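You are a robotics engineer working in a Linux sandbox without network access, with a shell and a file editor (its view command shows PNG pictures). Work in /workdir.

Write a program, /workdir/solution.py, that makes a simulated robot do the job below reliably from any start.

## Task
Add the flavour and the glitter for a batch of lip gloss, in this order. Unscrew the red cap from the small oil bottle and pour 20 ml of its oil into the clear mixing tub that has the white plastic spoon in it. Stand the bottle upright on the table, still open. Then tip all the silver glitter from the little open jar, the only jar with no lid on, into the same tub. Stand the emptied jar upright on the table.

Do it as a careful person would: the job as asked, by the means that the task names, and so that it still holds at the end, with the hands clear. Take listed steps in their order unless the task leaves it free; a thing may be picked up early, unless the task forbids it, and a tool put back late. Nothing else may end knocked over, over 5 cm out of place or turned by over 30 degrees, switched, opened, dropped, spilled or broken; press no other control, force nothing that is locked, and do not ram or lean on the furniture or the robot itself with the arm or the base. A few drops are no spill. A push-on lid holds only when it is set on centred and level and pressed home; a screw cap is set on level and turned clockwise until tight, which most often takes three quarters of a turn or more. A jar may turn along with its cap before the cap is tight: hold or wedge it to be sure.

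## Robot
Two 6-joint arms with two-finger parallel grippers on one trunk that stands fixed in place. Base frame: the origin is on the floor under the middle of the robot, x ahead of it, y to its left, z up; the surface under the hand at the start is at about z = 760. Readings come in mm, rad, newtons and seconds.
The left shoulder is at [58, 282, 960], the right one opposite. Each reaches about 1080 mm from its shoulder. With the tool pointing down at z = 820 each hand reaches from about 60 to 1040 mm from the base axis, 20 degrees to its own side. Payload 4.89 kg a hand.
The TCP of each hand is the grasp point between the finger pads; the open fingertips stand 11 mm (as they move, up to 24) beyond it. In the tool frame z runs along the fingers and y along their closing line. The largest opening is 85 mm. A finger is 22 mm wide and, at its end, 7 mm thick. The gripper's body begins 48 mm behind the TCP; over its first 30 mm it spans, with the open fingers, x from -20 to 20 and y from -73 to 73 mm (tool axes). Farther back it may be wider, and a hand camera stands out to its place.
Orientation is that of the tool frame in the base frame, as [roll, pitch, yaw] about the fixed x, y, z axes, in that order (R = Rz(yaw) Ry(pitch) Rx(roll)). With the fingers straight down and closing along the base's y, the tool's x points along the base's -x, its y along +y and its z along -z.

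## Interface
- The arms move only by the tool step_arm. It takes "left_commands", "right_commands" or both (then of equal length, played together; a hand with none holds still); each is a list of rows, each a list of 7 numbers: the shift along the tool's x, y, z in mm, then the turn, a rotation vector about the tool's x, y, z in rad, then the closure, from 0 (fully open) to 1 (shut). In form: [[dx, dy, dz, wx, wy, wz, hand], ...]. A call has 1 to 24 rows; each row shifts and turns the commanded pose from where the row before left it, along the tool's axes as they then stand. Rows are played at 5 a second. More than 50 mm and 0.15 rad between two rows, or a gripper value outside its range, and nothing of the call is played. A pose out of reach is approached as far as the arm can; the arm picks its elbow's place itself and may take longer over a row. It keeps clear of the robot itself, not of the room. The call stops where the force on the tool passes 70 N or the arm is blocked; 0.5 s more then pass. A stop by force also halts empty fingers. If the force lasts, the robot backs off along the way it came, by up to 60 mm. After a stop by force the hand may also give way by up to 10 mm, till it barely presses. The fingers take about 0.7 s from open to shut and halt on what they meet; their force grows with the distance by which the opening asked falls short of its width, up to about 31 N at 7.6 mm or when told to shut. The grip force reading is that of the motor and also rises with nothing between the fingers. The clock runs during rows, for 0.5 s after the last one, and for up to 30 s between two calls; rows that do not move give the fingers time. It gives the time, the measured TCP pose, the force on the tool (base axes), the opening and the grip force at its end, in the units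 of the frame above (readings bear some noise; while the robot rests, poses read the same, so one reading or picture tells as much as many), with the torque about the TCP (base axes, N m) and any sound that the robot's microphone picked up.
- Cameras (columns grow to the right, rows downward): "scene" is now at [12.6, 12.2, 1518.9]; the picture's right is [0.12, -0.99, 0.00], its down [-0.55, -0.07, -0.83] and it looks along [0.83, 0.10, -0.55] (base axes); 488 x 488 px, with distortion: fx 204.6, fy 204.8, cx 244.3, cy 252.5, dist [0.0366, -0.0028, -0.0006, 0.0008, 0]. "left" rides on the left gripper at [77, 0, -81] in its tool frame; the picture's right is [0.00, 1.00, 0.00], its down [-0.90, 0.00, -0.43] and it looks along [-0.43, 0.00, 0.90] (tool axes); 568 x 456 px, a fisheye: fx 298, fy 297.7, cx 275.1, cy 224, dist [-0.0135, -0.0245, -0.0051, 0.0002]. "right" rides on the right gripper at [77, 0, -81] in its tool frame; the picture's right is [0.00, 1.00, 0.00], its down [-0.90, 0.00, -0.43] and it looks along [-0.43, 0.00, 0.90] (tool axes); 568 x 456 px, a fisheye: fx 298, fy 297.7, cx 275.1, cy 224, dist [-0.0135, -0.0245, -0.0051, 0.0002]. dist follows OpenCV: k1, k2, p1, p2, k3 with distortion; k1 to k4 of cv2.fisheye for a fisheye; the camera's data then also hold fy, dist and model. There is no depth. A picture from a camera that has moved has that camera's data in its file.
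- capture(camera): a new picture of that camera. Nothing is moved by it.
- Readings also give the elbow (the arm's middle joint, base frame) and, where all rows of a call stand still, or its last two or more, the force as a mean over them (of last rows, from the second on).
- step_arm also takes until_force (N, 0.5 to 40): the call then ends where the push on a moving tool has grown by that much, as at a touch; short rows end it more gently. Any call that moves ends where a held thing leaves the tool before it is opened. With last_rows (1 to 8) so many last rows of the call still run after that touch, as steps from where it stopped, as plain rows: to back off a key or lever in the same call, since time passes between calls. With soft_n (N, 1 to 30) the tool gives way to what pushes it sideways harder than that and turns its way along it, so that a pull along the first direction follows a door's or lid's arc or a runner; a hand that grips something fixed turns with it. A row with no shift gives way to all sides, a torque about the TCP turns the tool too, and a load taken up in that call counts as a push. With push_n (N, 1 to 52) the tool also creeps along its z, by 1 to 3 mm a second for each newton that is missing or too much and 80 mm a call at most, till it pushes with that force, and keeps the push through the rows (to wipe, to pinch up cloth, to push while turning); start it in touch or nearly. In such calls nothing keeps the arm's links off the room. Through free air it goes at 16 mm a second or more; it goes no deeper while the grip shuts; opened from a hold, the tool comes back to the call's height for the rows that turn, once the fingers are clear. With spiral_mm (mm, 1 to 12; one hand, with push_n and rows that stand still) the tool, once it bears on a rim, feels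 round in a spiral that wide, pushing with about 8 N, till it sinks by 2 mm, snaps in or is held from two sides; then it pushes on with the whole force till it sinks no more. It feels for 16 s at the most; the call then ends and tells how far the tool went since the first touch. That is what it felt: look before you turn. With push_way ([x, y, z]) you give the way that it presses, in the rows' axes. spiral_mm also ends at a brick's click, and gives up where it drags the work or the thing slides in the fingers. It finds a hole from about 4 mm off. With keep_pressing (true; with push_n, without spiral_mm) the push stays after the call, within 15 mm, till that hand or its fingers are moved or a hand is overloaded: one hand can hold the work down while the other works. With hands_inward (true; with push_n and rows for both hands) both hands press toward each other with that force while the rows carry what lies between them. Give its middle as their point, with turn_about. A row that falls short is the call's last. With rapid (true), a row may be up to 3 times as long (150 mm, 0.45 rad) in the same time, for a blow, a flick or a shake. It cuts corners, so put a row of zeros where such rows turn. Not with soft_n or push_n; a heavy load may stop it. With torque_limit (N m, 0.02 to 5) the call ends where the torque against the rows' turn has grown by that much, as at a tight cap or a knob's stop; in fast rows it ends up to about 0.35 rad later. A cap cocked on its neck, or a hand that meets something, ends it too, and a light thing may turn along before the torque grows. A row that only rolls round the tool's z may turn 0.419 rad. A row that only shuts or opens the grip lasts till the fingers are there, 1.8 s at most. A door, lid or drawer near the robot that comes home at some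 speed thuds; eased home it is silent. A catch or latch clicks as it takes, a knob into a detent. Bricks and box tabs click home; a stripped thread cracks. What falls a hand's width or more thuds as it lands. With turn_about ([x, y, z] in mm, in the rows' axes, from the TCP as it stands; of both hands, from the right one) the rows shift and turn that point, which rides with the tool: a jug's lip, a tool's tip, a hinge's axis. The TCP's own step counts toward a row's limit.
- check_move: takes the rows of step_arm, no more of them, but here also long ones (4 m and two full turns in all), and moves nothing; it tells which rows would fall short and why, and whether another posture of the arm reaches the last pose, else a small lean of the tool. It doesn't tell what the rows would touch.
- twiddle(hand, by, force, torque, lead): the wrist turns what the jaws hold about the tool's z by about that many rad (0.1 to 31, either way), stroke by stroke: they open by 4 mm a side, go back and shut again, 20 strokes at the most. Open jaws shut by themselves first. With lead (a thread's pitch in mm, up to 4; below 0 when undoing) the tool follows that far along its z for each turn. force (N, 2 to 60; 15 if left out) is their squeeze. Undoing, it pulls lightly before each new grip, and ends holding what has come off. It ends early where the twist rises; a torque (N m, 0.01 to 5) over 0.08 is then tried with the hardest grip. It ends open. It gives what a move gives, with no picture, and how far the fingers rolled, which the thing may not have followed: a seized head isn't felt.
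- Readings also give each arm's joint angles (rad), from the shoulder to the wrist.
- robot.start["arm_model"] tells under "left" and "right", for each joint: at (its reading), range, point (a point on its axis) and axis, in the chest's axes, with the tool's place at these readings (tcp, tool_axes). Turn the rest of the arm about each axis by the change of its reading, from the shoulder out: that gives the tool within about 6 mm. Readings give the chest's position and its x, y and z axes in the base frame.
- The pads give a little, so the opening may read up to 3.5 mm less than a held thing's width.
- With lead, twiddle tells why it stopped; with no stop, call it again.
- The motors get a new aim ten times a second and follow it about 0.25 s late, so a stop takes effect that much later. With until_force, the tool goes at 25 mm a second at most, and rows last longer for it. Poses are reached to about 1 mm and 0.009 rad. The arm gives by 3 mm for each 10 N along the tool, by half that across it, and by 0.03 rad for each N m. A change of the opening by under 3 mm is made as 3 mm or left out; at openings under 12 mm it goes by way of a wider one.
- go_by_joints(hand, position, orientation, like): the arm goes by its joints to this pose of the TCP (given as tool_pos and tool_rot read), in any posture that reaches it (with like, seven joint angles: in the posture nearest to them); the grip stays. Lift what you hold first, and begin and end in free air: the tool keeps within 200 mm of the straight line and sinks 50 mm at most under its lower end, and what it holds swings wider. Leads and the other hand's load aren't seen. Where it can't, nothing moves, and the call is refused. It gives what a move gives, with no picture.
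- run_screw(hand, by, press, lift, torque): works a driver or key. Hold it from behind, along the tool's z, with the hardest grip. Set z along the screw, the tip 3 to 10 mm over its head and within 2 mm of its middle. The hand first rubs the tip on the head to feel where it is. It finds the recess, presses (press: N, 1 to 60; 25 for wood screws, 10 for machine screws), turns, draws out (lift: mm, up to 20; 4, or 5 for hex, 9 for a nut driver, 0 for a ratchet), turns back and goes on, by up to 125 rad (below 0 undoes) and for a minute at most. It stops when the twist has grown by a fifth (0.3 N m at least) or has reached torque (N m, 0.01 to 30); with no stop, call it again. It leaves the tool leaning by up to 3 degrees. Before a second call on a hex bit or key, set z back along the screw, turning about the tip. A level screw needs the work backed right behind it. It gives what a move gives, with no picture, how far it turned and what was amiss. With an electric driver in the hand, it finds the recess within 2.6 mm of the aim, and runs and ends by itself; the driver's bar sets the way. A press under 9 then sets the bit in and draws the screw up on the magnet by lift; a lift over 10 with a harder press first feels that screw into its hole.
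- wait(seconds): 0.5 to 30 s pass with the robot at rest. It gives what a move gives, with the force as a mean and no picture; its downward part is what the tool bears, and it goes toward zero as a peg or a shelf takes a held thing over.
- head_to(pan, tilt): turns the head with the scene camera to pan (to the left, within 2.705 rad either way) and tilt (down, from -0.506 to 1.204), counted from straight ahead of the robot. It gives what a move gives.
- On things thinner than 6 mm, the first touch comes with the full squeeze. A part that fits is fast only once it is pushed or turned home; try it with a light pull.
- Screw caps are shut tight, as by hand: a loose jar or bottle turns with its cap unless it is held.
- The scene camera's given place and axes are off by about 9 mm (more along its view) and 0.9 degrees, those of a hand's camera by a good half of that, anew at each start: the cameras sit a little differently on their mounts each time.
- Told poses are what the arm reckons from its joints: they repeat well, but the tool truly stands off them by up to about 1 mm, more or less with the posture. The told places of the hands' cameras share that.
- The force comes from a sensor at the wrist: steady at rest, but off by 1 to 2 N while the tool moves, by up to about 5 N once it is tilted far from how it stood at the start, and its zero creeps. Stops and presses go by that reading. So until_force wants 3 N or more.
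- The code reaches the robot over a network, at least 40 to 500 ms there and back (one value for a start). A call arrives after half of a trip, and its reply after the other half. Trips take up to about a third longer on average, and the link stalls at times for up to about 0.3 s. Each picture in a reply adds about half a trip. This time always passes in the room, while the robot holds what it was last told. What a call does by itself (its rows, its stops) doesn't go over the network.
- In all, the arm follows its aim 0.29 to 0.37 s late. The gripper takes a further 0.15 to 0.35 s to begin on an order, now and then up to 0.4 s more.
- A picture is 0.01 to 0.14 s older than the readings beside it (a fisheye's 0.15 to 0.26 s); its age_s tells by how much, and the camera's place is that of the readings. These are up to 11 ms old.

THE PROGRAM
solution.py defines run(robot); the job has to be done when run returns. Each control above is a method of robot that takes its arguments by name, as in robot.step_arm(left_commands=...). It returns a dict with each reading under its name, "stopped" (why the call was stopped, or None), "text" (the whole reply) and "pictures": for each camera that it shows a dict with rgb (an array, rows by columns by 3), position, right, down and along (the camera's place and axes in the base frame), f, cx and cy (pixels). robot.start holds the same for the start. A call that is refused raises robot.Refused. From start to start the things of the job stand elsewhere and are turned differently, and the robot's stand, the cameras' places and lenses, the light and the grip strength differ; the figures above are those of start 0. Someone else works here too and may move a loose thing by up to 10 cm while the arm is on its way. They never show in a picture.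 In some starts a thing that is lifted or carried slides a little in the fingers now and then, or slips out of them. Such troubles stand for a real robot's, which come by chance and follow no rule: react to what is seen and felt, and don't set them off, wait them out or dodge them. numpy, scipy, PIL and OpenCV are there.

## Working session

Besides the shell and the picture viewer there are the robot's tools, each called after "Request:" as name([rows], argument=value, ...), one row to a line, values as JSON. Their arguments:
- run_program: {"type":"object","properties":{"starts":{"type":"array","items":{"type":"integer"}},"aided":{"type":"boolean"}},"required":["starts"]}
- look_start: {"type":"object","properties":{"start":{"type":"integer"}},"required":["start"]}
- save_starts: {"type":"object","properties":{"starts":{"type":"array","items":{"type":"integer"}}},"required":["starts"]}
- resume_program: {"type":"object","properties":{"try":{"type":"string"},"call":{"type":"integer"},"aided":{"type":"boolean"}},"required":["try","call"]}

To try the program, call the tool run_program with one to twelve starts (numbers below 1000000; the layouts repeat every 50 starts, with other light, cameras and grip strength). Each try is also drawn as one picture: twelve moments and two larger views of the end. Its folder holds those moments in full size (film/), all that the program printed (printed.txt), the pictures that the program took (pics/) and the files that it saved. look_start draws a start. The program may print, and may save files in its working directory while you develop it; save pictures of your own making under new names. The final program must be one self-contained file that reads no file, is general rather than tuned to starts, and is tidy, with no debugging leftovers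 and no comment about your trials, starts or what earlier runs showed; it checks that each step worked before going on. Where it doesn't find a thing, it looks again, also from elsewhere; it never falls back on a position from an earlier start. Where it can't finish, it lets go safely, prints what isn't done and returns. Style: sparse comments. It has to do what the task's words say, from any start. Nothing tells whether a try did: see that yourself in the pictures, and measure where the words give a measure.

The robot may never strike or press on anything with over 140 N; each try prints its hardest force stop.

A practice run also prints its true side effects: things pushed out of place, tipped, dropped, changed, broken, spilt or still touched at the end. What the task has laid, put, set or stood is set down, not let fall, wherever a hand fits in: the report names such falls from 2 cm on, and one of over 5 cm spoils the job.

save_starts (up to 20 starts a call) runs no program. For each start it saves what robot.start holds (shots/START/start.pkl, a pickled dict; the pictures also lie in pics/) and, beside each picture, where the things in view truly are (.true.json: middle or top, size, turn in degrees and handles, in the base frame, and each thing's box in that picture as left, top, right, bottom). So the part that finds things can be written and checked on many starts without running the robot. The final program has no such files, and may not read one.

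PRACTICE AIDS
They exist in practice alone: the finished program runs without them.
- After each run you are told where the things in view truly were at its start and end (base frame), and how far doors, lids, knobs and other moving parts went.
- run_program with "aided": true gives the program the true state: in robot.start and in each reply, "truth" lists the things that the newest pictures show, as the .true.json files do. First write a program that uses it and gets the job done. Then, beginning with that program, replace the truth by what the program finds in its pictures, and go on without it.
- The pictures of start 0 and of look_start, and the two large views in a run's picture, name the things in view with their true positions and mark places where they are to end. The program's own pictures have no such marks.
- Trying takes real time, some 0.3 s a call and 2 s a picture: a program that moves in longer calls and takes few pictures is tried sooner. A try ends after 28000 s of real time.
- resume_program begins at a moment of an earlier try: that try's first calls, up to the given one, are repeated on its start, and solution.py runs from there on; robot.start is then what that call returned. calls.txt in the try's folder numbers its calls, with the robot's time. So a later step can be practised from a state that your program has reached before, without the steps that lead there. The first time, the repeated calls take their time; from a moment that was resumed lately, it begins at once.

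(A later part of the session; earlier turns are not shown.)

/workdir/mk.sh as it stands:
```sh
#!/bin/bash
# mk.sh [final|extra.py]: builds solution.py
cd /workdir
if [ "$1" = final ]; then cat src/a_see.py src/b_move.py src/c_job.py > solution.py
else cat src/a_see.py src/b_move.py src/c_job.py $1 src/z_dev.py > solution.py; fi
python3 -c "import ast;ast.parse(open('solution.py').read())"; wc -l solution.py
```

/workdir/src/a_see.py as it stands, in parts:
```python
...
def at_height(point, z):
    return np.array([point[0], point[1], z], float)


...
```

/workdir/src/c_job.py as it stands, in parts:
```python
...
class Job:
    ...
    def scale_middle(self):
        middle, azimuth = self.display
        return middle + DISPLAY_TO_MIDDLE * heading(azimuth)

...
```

Request:
run_program(starts=[6101,6308,6517,6620,6726,6937], aided=true)

```text
start 6101: the program ran to its end; ended at 43 s after 23 calls; force stops 0; side effects: none; picture: runs/038_start6101/film.png
truly, at the start (base frame, mm): cherry oil bottle middle [753.0, -6.0, 806.0], turned 82.0 degrees; mixing tub middle [910.0, 50.0, 799.0], turned -76.0 degrees; work table top [925.0, 0.0, 760.0], turned -90.0 degrees; glitter jar middle [677.0, -68.0, 776.0], turned 121.0 degrees
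truly, at the end (base frame, mm): cherry oil bottle middle [753.0, -6.0, 806.0], turned 82.0 degrees; mixing tub middle [910.0, 50.0, 799.0], turned -76.0 degrees; work table top [925.0, 0.0, 760.0], turned -90.0 degrees; glitter jar middle [677.0, -68.0, 776.0], turned 121.0 degrees; lid middle [650.0, -300.0, 764.0], turned -90.0 degrees; kitchen scale tare button middle [824.0, 405.0, 779.0], slid to -0.0 (shut 0.0, open 2.0); pigment pouch middle [858.0, -488.0, 763.0], turned -93.0 degrees; pigment pouch middle [861.0, -381.0, 763.0], turned -86.0 degrees; kitchen scale middle [910.0, 460.0, 769.0], turned -90.0 degrees; purple pouch zip middle [900.0, -490.0, 763.0], turned to -0.0 degrees (shut 0.0, open 70.0); red pouch zip middle [902.0, -378.0, 763.0], turned to -0.0 degrees (shut 0.0, open 70.0)
truly, parts that move: kitchen scale tare button slides from 0 (shut) to 2 (open) mm: -0 at the start, -0 to -0 on the way, -0 at the end; blue pouch zip turns from 0 (shut) to 70 (open) degrees: -0 at the start, -0 to -0 on the way, -0 at the end; purple pouch zip turns from 0 (shut) to 70 (open) degrees: -0 at the start, -0 to -0 on the way, -0 at the end; red pouch zip turns from 0 (shut) to 70 (open) degrees: -0 at the start, -0 to -0 on the way, -0 at the end
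Stopped: the hand has no way to the bottle. Not done: unscrew the cap, pour 20 ml of oil, stand the bottle on the table, tip in the glitter, stand the jar on the table.
t 43.2 weights None None tilt None

start 6308: the program ran to its end; ended at 224 s after 140 calls; force stops 0; side effects: spilled 20 ml or g; something was spilt; picture: runs/038_start6308/film.png
truly, at the start (base frame, mm): cherry oil bottle middle [770.0, 231.0, 806.0], turned -132.0 degrees; mixing tub middle [960.0, 0.0, 799.0], turned -76.0 degrees; work table top [975.0, -50.0, 760.0], turned -90.0 degrees; glitter jar middle [604.0, 13.0, 776.0], turned 78.0 degrees; lid middle [770.0, 231.0, 849.0], turned -132.0 degrees
truly, at the end (base frame, mm): cherry oil bottle middle [651.0, 278.0, 806.0], turned -129.0 degrees; mixing tub middle [960.0, 0.0, 799.0], turned -76.0 degrees; work table top [975.0, -50.0, 760.0], turned -90.0 degrees; glitter jar middle [604.0, 13.0, 776.0], turned 78.0 degrees; lid middle [700.0, -350.0, 764.0], turned -90.0 degrees; lid middle [638.0, -130.0, 767.0], turned -116.0 degrees; kitchen scale tare button middle [874.0, 355.0, 779.0], slid to -0.0 (shut 0.0, open 2.0); pigment pouch middle [911.0, -431.0, 763.0], turned -86.0 degrees
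truly, parts that move: kitchen scale tare button slides from 0 (shut) to 2 (open) mm: -0 at the start, -0 to -0 on the way, -0 at the end; blue pouch zip turns from 0 (shut) to 70 (open) degrees: -0 at the start, -0 to -0 on the way, -0 at the end; red pouch zip turns from 0 (shut) to 70 (open) degrees: -0 at the start, -0 to -0 on the way, -0 at the end; purple pouch zip turns from 0 (shut) to 70 (open) degrees: -0 at the start, -0 to -0 on the way, -0 at the end; oil pump slides from 0 (shut) to 13 (open) mm: -0 at the start, -0 to -0 on the way, -0 at the end
Oil poured: 18 g by the scale, about 20 ml.
Done.
t 224.4 weights 49 31 tilt 94.05

start 6517: the program ran to its end; ended at 210 s after 142 calls; force stops 0; side effects: spilled 17 ml or g; something was spilt; picture: runs/038_start6517/film.png
truly, at the start (base frame, mm): cherry oil bottle middle [648.0, 45.0, 806.0], turned -161.0 degrees; mixing tub middle [910.0, 0.0, 799.0], turned -76.0 degrees; work table top [925.0, -50.0, 760.0], turned -90.0 degrees; glitter jar middle [717.0, -108.0, 776.0], turned 29.0 degrees; lid middle [648.0, 45.0, 849.0], turned -161.0 degrees; lid middle [650.0, -350.0, 764.0], turned -90.0 degrees
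truly, at the end (base frame, mm): cherry oil bottle middle [649.0, 277.0, 806.0], turned 165.0 degrees; mixing tub middle [910.0, 0.0, 799.0], turned -76.0 degrees; work table top [925.0, -50.0, 760.0], turned -90.0 degrees; glitter jar middle [717.0, -108.0, 776.0], turned 29.0 degrees; lid middle [650.0, -350.0, 764.0], turned -90.0 degrees; kitchen scale tare button middle [824.0, 355.0, 779.0], slid to -0.0 (shut 0.0, open 2.0); pigment pouch middle [861.0, -431.0, 763.0], turned -86.0 degrees; pigment pouch middle [858.0, -538.0, 763.0], turned -93.0 degrees; lid middle [830.0, 650.0, 791.0], turned -87.0 degrees; glitter jar middle [830.0, 650.0, 776.0], turned -87.0 degrees; red pouch zip middle [902.0, -428.0, 763.0], turned to -0.0 degrees (shut 0.0, open 70.0); kitchen scale middle [910.0, 410.0, 769.0], turned -90.0 degrees
truly, parts that move: kitchen scale tare button slides from 0 (shut) to 2 (open) mm: -0 at the start, -0 to -0 on the way, -0 at the end; blue pouch zip turns from 0 (shut) to 70 (open) degrees: -0 at the start, -0 to -0 on the way, -0 at the end; red pouch zip turns from 0 (shut) to 70 (open) degrees: -0 at the start, -0 to -0 on the way, -0 at the end; purple pouch zip turns from 0 (shut) to 70 (open) degrees: -0 at the start, -0 to -0 on the way, -0 at the end; alcohol spray trigger turns from 0 (shut) to 20 (open) degrees: -0 at the start, -0 to -0 on the way, -0 at the end; oil pump slides from 0 (shut) to 13 (open) mm: -0 at the start, -0 to -0 on the way, -0 at the end
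Oil poured: 18 g by the scale, about 20 ml.
Done.
t 209.7 weights 51 33 tilt 92.61290322580646

start 6620: the program ran to its end; ended at 218 s after 140 calls; force stops 0; side effects: spilled 17 ml or g; something was spilt; picture: runs/038_start6620/film.png
truly, at the start (base frame, mm): cherry oil bottle middle [728.0, 376.0, 806.0], turned 12.0 degrees; mixing tub middle [910.0, 0.0, 799.0], turned -76.0 degrees; work table top [925.0, -50.0, 760.0], turned -90.0 degrees; glitter jar middle [733.0, -51.0, 776.0], turned -165.0 degrees; lid middle [728.0, 376.0, 849.0], turned 12.0 degrees
truly, at the end (base frame, mm): cherry oil bottle middle [652.0, 278.0, 806.0], turned -3.0 degrees; mixing tub middle [910.0, 0.0, 799.0], turned -76.0 degrees; work table top [925.0, -50.0, 760.0], turned -90.0 degrees; glitter jar middle [733.0, -51.0, 776.0], turned -165.0 degrees; lid middle [650.0, -350.0, 764.0], turned -90.0 degrees; kitchen scale tare button middle [824.0, 355.0, 779.0], slid to -0.0 (shut 0.0, open 2.0); pigment pouch middle [861.0, -431.0, 763.0], turned -86.0 degrees; pigment pouch middle [858.0, -538.0, 763.0], turned -93.0 degrees; lid middle [830.0, 650.0, 791.0], turned -87.0 degrees; glitter jar middle [830.0, 650.0, 776.0], turned -87.0 degrees; red pouch zip middle [902.0, -428.0, 763.0], turned to -0.0 degrees (shut 0.0, open 70.0); kitchen scale middle [910.0, 410.0, 769.0], turned -90.0 degrees
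truly, parts that move: kitchen scale tare button slides from 0 (shut) to 2 (open) mm: -0 at the start, -0 to -0 on the way, -0 at the end; blue pouch zip turns from 0 (shut) to 70 (open) degrees: -0 at the start, -0 to -0 on the way, -0 at the end; red pouch zip turns from 0 (shut) to 70 (open) degrees: -0 at the start, -0 to -0 on the way, -0 at the end; purple pouch zip turns from 0 (shut) to 70 (open) degrees: -0 at the start, -0 to -0 on the way, -0 at the end; alcohol spray trigger turns from 0 (shut) to 20 (open) degrees: -0 at the start, -0 to -0 on the way, -0 at the end; oil pump slides from 0 (shut) to 13 (open) mm: -0 at the start, -0 to -0 on the way, -0 at the end
Oil poured: 18 g by the scale, about 20 ml.
Done.
t 218.1 weights 50 32 tilt 93.3

start 6726: the program ran to its end; ended at 249 s after 140 calls; force stops 0; side effects: spilled 16 ml or g; something was spilt; picture: runs/038_start6726/film.png
truly, at the start (base frame, mm): cherry oil bottle middle [727.0, 300.0, 806.0], turned 88.0 degrees; mixing tub middle [910.0, 0.0, 799.0], turned -76.0 degrees; work table top [925.0, -50.0, 760.0], turned -90.0 degrees; glitter jar middle [708.0, -44.0, 776.0], turned 132.0 degrees; lid middle [650.0, -350.0, 764.0], turned -90.0 degrees; lid middle [727.0, 300.0, 849.0], turned 88.0 degrees
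truly, at the end (base frame, mm): cherry oil bottle middle [649.0, 278.0, 806.0], turned 77.0 degrees; mixing tub middle [910.0, 0.0, 799.0], turned -76.0 degrees; work table top [925.0, -50.0, 760.0], turned -90.0 degrees; glitter jar middle [708.0, -44.0, 776.0], turned 132.0 degrees; lid middle [650.0, -350.0, 764.0], turned -90.0 degrees; kitchen scale tare button middle [824.0, 355.0, 779.0], slid to -0.0 (shut 0.0, open 2.0); pigment pouch middle [861.0, -431.0, 763.0], turned -86.0 degrees; pigment pouch middle [858.0, -538.0, 763.0], turned -93.0 degrees; lid middle [830.0, 650.0, 791.0], turned -87.0 degrees; glitter jar middle [830.0, 650.0, 776.0], turned -87.0 degrees; red pouch zip middle [903.0, -428.0, 763.0], turned to -0.0 degrees (shut 0.0, open 70.0); kitchen scale middle [910.0, 410.0, 769.0], turned -90.0 degrees
truly, parts that move: kitchen scale tare button slides from 0 (shut) to 2 (open) mm: -0 at the start, -0 to -0 on the way, -0 at the end; blue pouch zip turns from 0 (shut) to 70 (open) degrees: -0 at the start, -0 to -0 on the way, -0 at the end; red pouch zip turns from 0 (shut) to 70 (open) degrees: -0 at the start, -0 to -0 on the way, -0 at the end; purple pouch zip turns from 0 (shut) to 70 (open) degrees: -0 at the start, -0 to -0 on the way, -0 at the end; alcohol spray trigger turns from 0 (shut) to 20 (open) degrees: -0 at the start, -0 to -0 on the way, -0 at the end; oil pump slides from 0 (shut) to 13 (open) mm: -0 at the start, -0 to -0 on the way, -0 at the end
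Oil poured: 19 g by the scale, about 21 ml.
Done.
t 248.9 weights 50 31 tilt 93.3

start 6937: the program ran to its end; ended at 218 s after 140 calls; force stops 0; side effects: spilled 9 ml or g; spilled 11 ml, which were soaked up; something was spilt; picture: runs/038_start6937/film.png
truly, at the start (base frame, mm): cherry oil bottle middle [570.0, 84.0, 806.0], turned -9.0 degrees; mixing tub middle [860.0, 0.0, 799.0], turned -76.0 degrees; glitter jar middle [699.0, -177.0, 776.0], turned -130.0 degrees; lid middle [600.0, -350.0, 764.0], turned -90.0 degrees; lid middle [570.0, 84.0, 849.0], turned -9.0 degrees; pigment pouch middle [811.0, -431.0, 763.0], turned -86.0 degrees
truly, at the end (base frame, mm): cherry oil bottle middle [653.0, 278.0, 806.0], turned 2.0 degrees; mixing tub middle [860.0, 0.0, 799.0], turned -76.0 degrees; work table top [875.0, -50.0, 760.0], turned -90.0 degrees; glitter jar middle [699.0, -177.0, 776.0], turned -130.0 degrees; lid middle [600.0, -350.0, 764.0], turned -90.0 degrees; kitchen scale tare button middle [774.0, 355.0, 779.0], slid to -0.0 (shut 0.0, open 2.0); pigment pouch middle [811.0, -431.0, 763.0], turned -86.0 degrees; pigment pouch middle [808.0, -538.0, 763.0], turned -93.0 degrees; lid middle [780.0, 650.0, 791.0], turned -87.0 degrees; kitchen scale middle [860.0, 410.0, 769.0], turned -90.0 degrees; red pouch zip middle [852.0, -428.0, 763.0], turned to -0.0 degrees (shut 0.0, open 70.0); glitter jar middle [780.0, 650.0, 776.0], turned -87.0 degrees; purple pouch zip middle [850.0, -540.0, 763.0], turned to -0.0 degrees (shut 0.0, open 70.0); lid middle [890.0, 610.0, 849.0], turned -81.0 degrees
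truly, parts that move: kitchen scale tare button slides from 0 (shut) to 2 (open) mm: -0 at the start, -0 to -0 on the way, -0 at the end; blue pouch zip turns from 0 (shut) to 70 (open) degrees: -0 at the start, -0 to -0 on the way, -0 at the end; red pouch zip turns from 0 (shut) to 70 (open) degrees: -0 at the start, -0 to -0 on the way, -0 at the end; purple pouch zip turns from 0 (shut) to 70 (open) degrees: -0 at the start, -0 to -0 on the way, -0 at the end; alcohol spray trigger turns from 0 (shut) to 20 (open) degrees: -0 at the start, -0 to -0 on the way, -0 at the end; oil pump slides from 0 (shut) to 13 (open) mm: -0 at the start, -0 to -0 on the way, -0 at the end
Oil poured: 18 g by the scale, about 20 ml.
Done.
t 217.5 weights 52 34 tilt 91.96774193548387
```

```bash
cd /workdir && cat > x_spill.py <<'EOF'

_uncap = Job.uncap
def _fake_uncap(self):
    _uncap(self)
    fake = at_height([660.0, 120.0], self.tub[2])
    self.tub = fake
    globals()['find_tub'] = lambda view, area=None: fake.copy()
    Job.obstacles = lambda self, but=None: [(self.scale_middle() + [500, 0, 0], 1.0)]
Job.uncap = _fake_uncap
Job.pour_glitter = Job.stand_jar = Job.stand_bottle = lambda self: None
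EOF
./mk.sh x_spill.py
```

```text
1342 solution.py
```

Request:
run_program(starts=[6517,6620,6726,6411], aided=true)

```text
start 6517: the program ran to its end; ended at 184 s after 120 calls; force stops 0; side effects: spilled 20 ml or g; something was spilt; picture: runs/039_start6517/film.png
truly, at the start (base frame, mm): cherry oil bottle middle [648.0, 45.0, 806.0], turned -161.0 degrees; mixing tub middle [910.0, 0.0, 799.0], turned -76.0 degrees; work table top [925.0, -50.0, 760.0], turned -90.0 degrees; glitter jar middle [717.0, -108.0, 776.0], turned 29.0 degrees; lid middle [648.0, 45.0, 849.0], turned -161.0 degrees; lid middle [650.0, -350.0, 764.0], turned -90.0 degrees
truly, at the end (base frame, mm): cherry oil bottle middle [914.0, 412.0, 824.0], turned -141.0 degrees; mixing tub middle [910.0, 0.0, 799.0], turned -76.0 degrees; work table top [925.0, -50.0, 760.0], turned -90.0 degrees; glitter jar middle [717.0, -108.0, 776.0], turned 29.0 degrees; kitchen scale tare button middle [824.0, 355.0, 779.0], slid to -0.0 (shut 0.0, open 2.0); kitchen scale middle [910.0, 410.0, 769.0], turned -90.0 degrees; lid middle [830.0, 650.0, 791.0], turned -87.0 degrees; lid middle [940.0, 610.0, 849.0], turned -81.0 degrees; glitter jar middle [830.0, 650.0, 776.0], turned -87.0 degrees; lid middle [633.0, 50.0, 767.0], turned -127.0 degrees; vanilla oil bottle middle [940.0, 610.0, 806.0], turned -81.0 degrees; lid middle [845.0, 720.0, 791.0], turned -93.0 degrees; glitter jar middle [845.0, 720.0, 776.0], turned -93.0 degrees; plastic spoon middle [913.0, 31.0, 805.0], turned -137.0 degrees; pigment pouch middle [889.0, -140.0, 768.0], turned -42.0 degrees; spare mixing tub middle [1135.0, 370.0, 794.0], turned -82.0 degrees
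truly, parts that move: kitchen scale tare button slides from 0 (shut) to 2 (open) mm: -0 at the start, -0 to -0 on the way, -0 at the end; blue pouch zip turns from 0 (shut) to 70 (open) degrees: -0 at the start, -0 to -0 on the way, -0 at the end; red pouch zip turns from 0 (shut) to 70 (open) degrees: -0 at the start, -0 to -0 on the way, -0 at the end; purple pouch zip turns from 0 (shut) to 70 (open) degrees: -0 at the start, -0 to -0 on the way, -0 at the end; alcohol spray trigger turns from 0 (shut) to 20 (open) degrees: -0 at the start, -0 to -0 on the way, -0 at the end; oil pump slides from 0 (shut) to 13 (open) mm: -0 at the start, -0 to -0 on the way, -0 at the end
Oil poured: 18 g by the scale, about 20 ml.
Done.
t 183.7 weights 51 33 tilt 92.61290322580646

start 6620: the program ran to its end; ended at 191 s after 120 calls; force stops 0; side effects: spilled 19 ml or g; something was spilt; picture: runs/039_start6620/film.png
truly, at the start (base frame, mm): cherry oil bottle middle [728.0, 376.0, 806.0], turned 12.0 degrees; mixing tub middle [910.0, 0.0, 799.0], turned -76.0 degrees; work table top [925.0, -50.0, 760.0], turned -90.0 degrees; glitter jar middle [733.0, -51.0, 776.0], turned -165.0 degrees; lid middle [728.0, 376.0, 849.0], turned 12.0 degrees
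truly, at the end (base frame, mm): cherry oil bottle middle [913.0, 411.0, 824.0], turned 6.0 degrees; mixing tub middle [910.0, 0.0, 799.0], turned -76.0 degrees; work table top [925.0, -50.0, 760.0], turned -90.0 degrees; glitter jar middle [733.0, -51.0, 776.0], turned -165.0 degrees; kitchen scale tare button middle [824.0, 355.0, 779.0], slid to -0.0 (shut 0.0, open 2.0); kitchen scale middle [910.0, 410.0, 769.0], turned -90.0 degrees; lid middle [830.0, 650.0, 791.0], turned -87.0 degrees; lid middle [940.0, 610.0, 849.0], turned -81.0 degrees; glitter jar middle [830.0, 650.0, 776.0], turned -87.0 degrees; lid middle [632.0, 50.0, 767.0], turned 19.0 degrees; vanilla oil bottle middle [940.0, 610.0, 806.0], turned -81.0 degrees; lid middle [845.0, 720.0, 791.0], turned -93.0 degrees; glitter jar middle [845.0, 720.0, 776.0], turned -93.0 degrees; plastic spoon middle [913.0, 31.0, 805.0], turned -137.0 degrees; pigment pouch middle [889.0, -140.0, 768.0], turned -42.0 degrees; lid middle [650.0, -350.0, 764.0], turned -90.0 degrees
truly, parts that move: kitchen scale tare button slides from 0 (shut) to 2 (open) mm: -0 at the start, -0 to -0 on the way, -0 at the end; blue pouch zip turns from 0 (shut) to 70 (open) degrees: -0 at the start, -0 to -0 on the way, -0 at the end; red pouch zip turns from 0 (shut) to 70 (open) degrees: -0 at the start, -0 to -0 on the way, -0 at the end; purple pouch zip turns from 0 (shut) to 70 (open) degrees: -0 at the start, -0 to -0 on the way, -0 at the end; alcohol spray trigger turns from 0 (shut) to 20 (open) degrees: -0 at the start, -0 to -0 on the way, -0 at the end; oil pump slides from 0 (shut) to 13 (open) mm: -0 at the start, -0 to -0 on the way, -0 at the end
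Oil poured: 18 g by the scale, about 20 ml.
Done.
t 190.3 weights 50 32 tilt 93.3

start 6726: the program ran to its end; ended at 215 s after 120 calls; force stops 0; side effects: spilled 19 ml or g; something was spilt; picture: runs/039_start6726/film.png
truly, at the start (base frame, mm): cherry oil bottle middle [727.0, 300.0, 806.0], turned 88.0 degrees; mixing tub middle [910.0, 0.0, 799.0], turned -76.0 degrees; work table top [925.0, -50.0, 760.0], turned -90.0 degrees; glitter jar middle [708.0, -44.0, 776.0], turned 132.0 degrees; lid middle [650.0, -350.0, 764.0], turned -90.0 degrees; lid middle [727.0, 300.0, 849.0], turned 88.0 degrees
truly, at the end (base frame, mm): cherry oil bottle middle [912.0, 410.0, 824.0], turned 90.0 degrees; mixing tub middle [910.0, 0.0, 799.0], turned -76.0 degrees; work table top [925.0, -50.0, 760.0], turned -90.0 degrees; glitter jar middle [708.0, -44.0, 776.0], turned 132.0 degrees; kitchen scale tare button middle [824.0, 355.0, 779.0], slid to -0.0 (shut 0.0, open 2.0); kitchen scale middle [910.0, 410.0, 769.0], turned -90.0 degrees; lid middle [830.0, 650.0, 791.0], turned -87.0 degrees; lid middle [940.0, 610.0, 849.0], turned -81.0 degrees; glitter jar middle [830.0, 650.0, 776.0], turned -87.0 degrees; vanilla oil bottle middle [940.0, 610.0, 806.0], turned -81.0 degrees; lid middle [631.0, 69.0, 767.0], turned 101.0 degrees; lid middle [845.0, 720.0, 791.0], turned -93.0 degrees; glitter jar middle [845.0, 720.0, 776.0], turned -93.0 degrees; plastic spoon middle [913.0, 31.0, 805.0], turned -137.0 degrees; pigment pouch middle [889.0, -139.0, 768.0], turned -42.0 degrees; lid middle [650.0, -350.0, 764.0], turned -90.0 degrees
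truly, parts that move: kitchen scale tare button slides from 0 (shut) to 2 (open) mm: -0 at the start, -0 to -0 on the way, -0 at the end; blue pouch zip turns from 0 (shut) to 70 (open) degrees: -0 at the start, -0 to -0 on the way, -0 at the end; red pouch zip turns from 0 (shut) to 70 (open) degrees: -0 at the start, -0 to -0 on the way, -0 at the end; purple pouch zip turns from 0 (shut) to 70 (open) degrees: -0 at the start, -0 to -0 on the way, -0 at the end; alcohol spray trigger turns from 0 (shut) to 20 (open) degrees: -0 at the start, -0 to -0 on the way, -0 at the end; oil pump slides from 0 (shut) to 13 (open) mm: -0 at the start, -0 to -0 on the way, -0 at the end
Oil poured: 18 g by the scale, about 20 ml.
Done.
t 214.3 weights 50 32 tilt 93.3

start 6411: the program ran to its end; ended at 186 s after 120 calls; force stops 0; side effects: spilled 20 ml or g; something was spilt; picture: runs/039_start6411/film.png
truly, at the start (base frame, mm): cherry oil bottle middle [695.0, 348.0, 806.0], turned -141.0 degrees; mixing tub middle [910.0, 0.0, 799.0], turned -76.0 degrees; work table top [925.0, -50.0, 760.0], turned -90.0 degrees; glitter jar middle [737.0, 88.0, 776.0], turned 134.0 degrees; lid middle [695.0, 348.0, 849.0], turned -141.0 degrees; kitchen scale tare button middle [824.0, 355.0, 779.0], slid to -0.0 (shut 0.0, open 2.0); lid middle [650.0, -350.0, 764.0], turned -90.0 degrees
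truly, at the end (base frame, mm): cherry oil bottle middle [912.0, 411.0, 824.0], turned -142.0 degrees; mixing tub middle [910.0, 0.0, 799.0], turned -76.0 degrees; work table top [925.0, -50.0, 760.0], turned -90.0 degrees; glitter jar middle [737.0, 88.0, 776.0], turned 134.0 degrees; kitchen scale tare button middle [824.0, 355.0, 779.0], slid to -0.0 (shut 0.0, open 2.0); kitchen scale middle [910.0, 410.0, 769.0], turned -90.0 degrees; lid middle [602.0, 31.0, 767.0], turned -132.0 degrees; lid middle [830.0, 650.0, 791.0], turned -87.0 degrees; lid middle [940.0, 610.0, 849.0], turned -81.0 degrees; glitter jar middle [830.0, 650.0, 776.0], turned -87.0 degrees; vanilla oil bottle middle [940.0, 610.0, 806.0], turned -81.0 degrees; lid middle [845.0, 720.0, 791.0], turned -93.0 degrees; glitter jar middle [845.0, 720.0, 776.0], turned -93.0 degrees; plastic spoon middle [913.0, 31.0, 805.0], turned -137.0 degrees; pigment pouch middle [889.0, -139.0, 768.0], turned -42.0 degrees; lid middle [650.0, -350.0, 764.0], turned -90.0 degrees
truly, parts that move: kitchen scale tare button slides from 0 (shut) to 2 (open) mm: -0 at the start, -0 to -0 on the way, -0 at the end; blue pouch zip turns from 0 (shut) to 70 (open) degrees: -0 at the start, -0 to -0 on the way, -0 at the end; red pouch zip turns from 0 (shut) to 70 (open) degrees: -0 at the start, -0 to -0 on the way, -0 at the end; purple pouch zip turns from 0 (shut) to 70 (open) degrees: -0 at the start, -0 to -0 on the way, -0 at the end; alcohol spray trigger turns from 0 (shut) to 20 (open) degrees: -0 at the start, -0 to -0 on the way, -0 at the end; oil pump slides from 0 (shut) to 13 (open) mm: -0 at the start, -0 to -0 on the way, -0 at the end
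Oil poured: 19 g by the scale, about 21 ml.
Done.
t 186.1 weights 49 30 tilt 94.05
```

```bash
cd /workdir && python3 - <<'EOF'
import glob,re
import numpy as np
n=0
for f in sorted(glob.glob('runs/0[23][0-9]_*/log.txt')):
    run=f.split('/')[1]
    if run[:3] not in ('022','023','024','025','026','027','028','037'): continue
    n+=1
    t=open(f).read()
    num=r'\s*(-?[\d.]+)'
    caps=[np.array([float(x) for x in m]) for m in re.findall(r'= find_cap \(array\(\['+num+r'\s*,'+num+r'\s*,'+num, t.split('hold_for_opening>stand')[0])]
    pre=t.split('pour_glitter>come_over_tub>take>grasp>grip')[0]
    jars=[np.array([float(x) for x in m]) for m in re.findall(r'= find_jar \(array\(\['+num+r'\s*,'+num+r'\s*,'+num, pre)]
    tubs=[np.array([float(x) for x in m]) for m in re.findall(r'= find_tub \['+num+num+num, t)]
    def spread(v): 
        return 0 if len(v)<2 else max(np.hypot(*(a-v[-1])[:2]) for a in v)
    s=spread(caps[-7:]),spread(jars[-4:]),spread(tubs)
    if max(s)>20: print(run,np.round(s))
print(n)
EOF
```

```text
022_start1021 [10. 55.  6.]
022_start107 [ 9. 46. 16.]
022_start1122 [ 6. 61. 13.]
022_start1223 [ 2. 49.  8.]
022_start213 [16. 46. 10.]
022_start314 [82. 52. 10.]
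022_start415 [ 4. 57. 10.]
022_start617 [ 3. 50.  4.]
022_start718 [ 2. 52.  7.]
022_start819 [ 6. 63.  6.]
022_start920 [ 9. 57.  8.]
023_start1060 [ 8. 57. 14.]
023_start1161 [ 9. 65.  4.]
023_start150 [ 5. 58. 11.]
023_start251 [ 5. 54. 11.]
023_start352 [ 5. 47.  9.]
023_start453 [ 3. 54. 14.]
023_start516 [10. 53.  4.]
023_start554 [ 4. 82. 15.]
023_start655 [11. 64. 11.]
023_start756 [69. 52. 17.]
023_start858 [ 5. 64.  4.]
023_start959 [ 3. 51. 12.]
024_start1262 [ 7. 54. 18.]
024_start1374 [ 9. 51.  8.]
024_start1475 [ 6. 55. 11.]
024_start1576 [ 3. 53.  6.]
024_start1677 [ 3. 58.  8.]
024_start1778 [ 4. 57.  8.]
024_start1879 [ 6. 56.  4.]
024_start1972 [ 8. 53. 16.]
024_start2156 [349.  47.  13.]
024_start352 [  5. 444.   0.]
024_start655 [10. 62. 11.]
025_start314 [296.  10.  11.]
026_start3206 [350.   1.   4.]
026_start3916 [ 6. 25.  0.]
027_start6014 [297.   5.   7.]
028_start7206 [350.  10.  12.]
037_start32 [  9. 605.   4.]
96
```

```bash
cd /workdir && python3 - <<'EOF'
import glob,re
import numpy as np
n=0
num=r'\s*(-?[\d.]+)'
for f in sorted(glob.glob('runs/0[23][0-9]_*/log.txt')):
    run=f.split('/')[1]
    if run[:3] not in ('025','026','027','028','037'): continue
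    t=open(f).read()
    sur=t.split('uncap>')[0]
    g=lambda pat,s:[np.array([float(x) for x in m]) for m in re.findall(pat,s)]
    caps=g(r'= find_cap \(array\(\['+num+r'\s*,'+num+r'\s*,'+num, sur)
    jars=g(r'= find_jar \(array\(\['+num+r'\s*,'+num+r'\s*,'+num, sur)
    gb=g(r'l uncap>hold_for_opening>take>grasp>grip n1 \['+num+','+num+','+num+r'\] w3', t)
    gj=g(r'r pour_glitter>come_over_tub>take>grasp>grip n1 \['+num+','+num+','+num+r'\] w[34]', t)
    n+=1
    a=np.hypot(*(caps[-1]-gb[0])[:2]) if gb else -1
    b=np.hypot(*(jars[-1]-gj[0])[:2]) if gj else -1
    if a>10 or b>25: print(run, round(a), round(b))
print(n)
EOF
```

```text
028_start7620 12 6
037_start6204 11 13
60
```

```bash
cd /workdir && ./mk.sh final && cp solution.py bak/final_040.py && mkdir -p bak/040 && cp src/*.py bak/040/ && awk 'length>120' solution.py; grep -n -E "truth|open\(|pickle|_Spy|start [0-9]|print\(" solution.py; grep -n "#" solution.py | grep -v -E '^[0-9]+:[-.+#]{8} ' ; python3 -m pyflakes solution.py 2>&1 | head
```

```text
1286 solution.py
1112:                print("The cap slipped out of the fingers.")
1206:                print(f"Oil poured: {poured} g by the scale, about {poured / OIL_GRAMS * 20:.0f} ml.")
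1265:                print(f"While letting go: {trouble}.")
1281:                print(f"Trying again: {trouble}.")
1283:            print(f"Stopped: {trouble}. Not done: {', '.join(name for name, _ in steps)}.")
1286:    print("Done.")
16:# Heights are counted from the thing's foot.
28:# The scale's digits, in cells of 1.5 mm.
80:# ---------------------------------------------------------------- seeing
297:    return ring, min((axis, -axis), key=greyness)  # the body reaches farther from the ring than the neck
365:    cells = np.array([[[".-+#".index(mark) for mark in cell] for cell in line.split()]
436:# ---------------------------------------------------------------- moving
438:# Joint angles, without the fixed third one, with the hand's camera above and below the fingers.
665:# ---------------------------------------------------------------- the job
668:# The open bottle's weight once the oil has stopped running at a tilt.
723:    # Finding things
833:    # Taking and standing things
920:        if thing is self.bottle and hand.width < thing.width - 5:  # caught by its neck
981:    # The emptied jar after a fall
1044:    # The cap
1122:    # Pouring
python3.13: No module named pyflakes
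```

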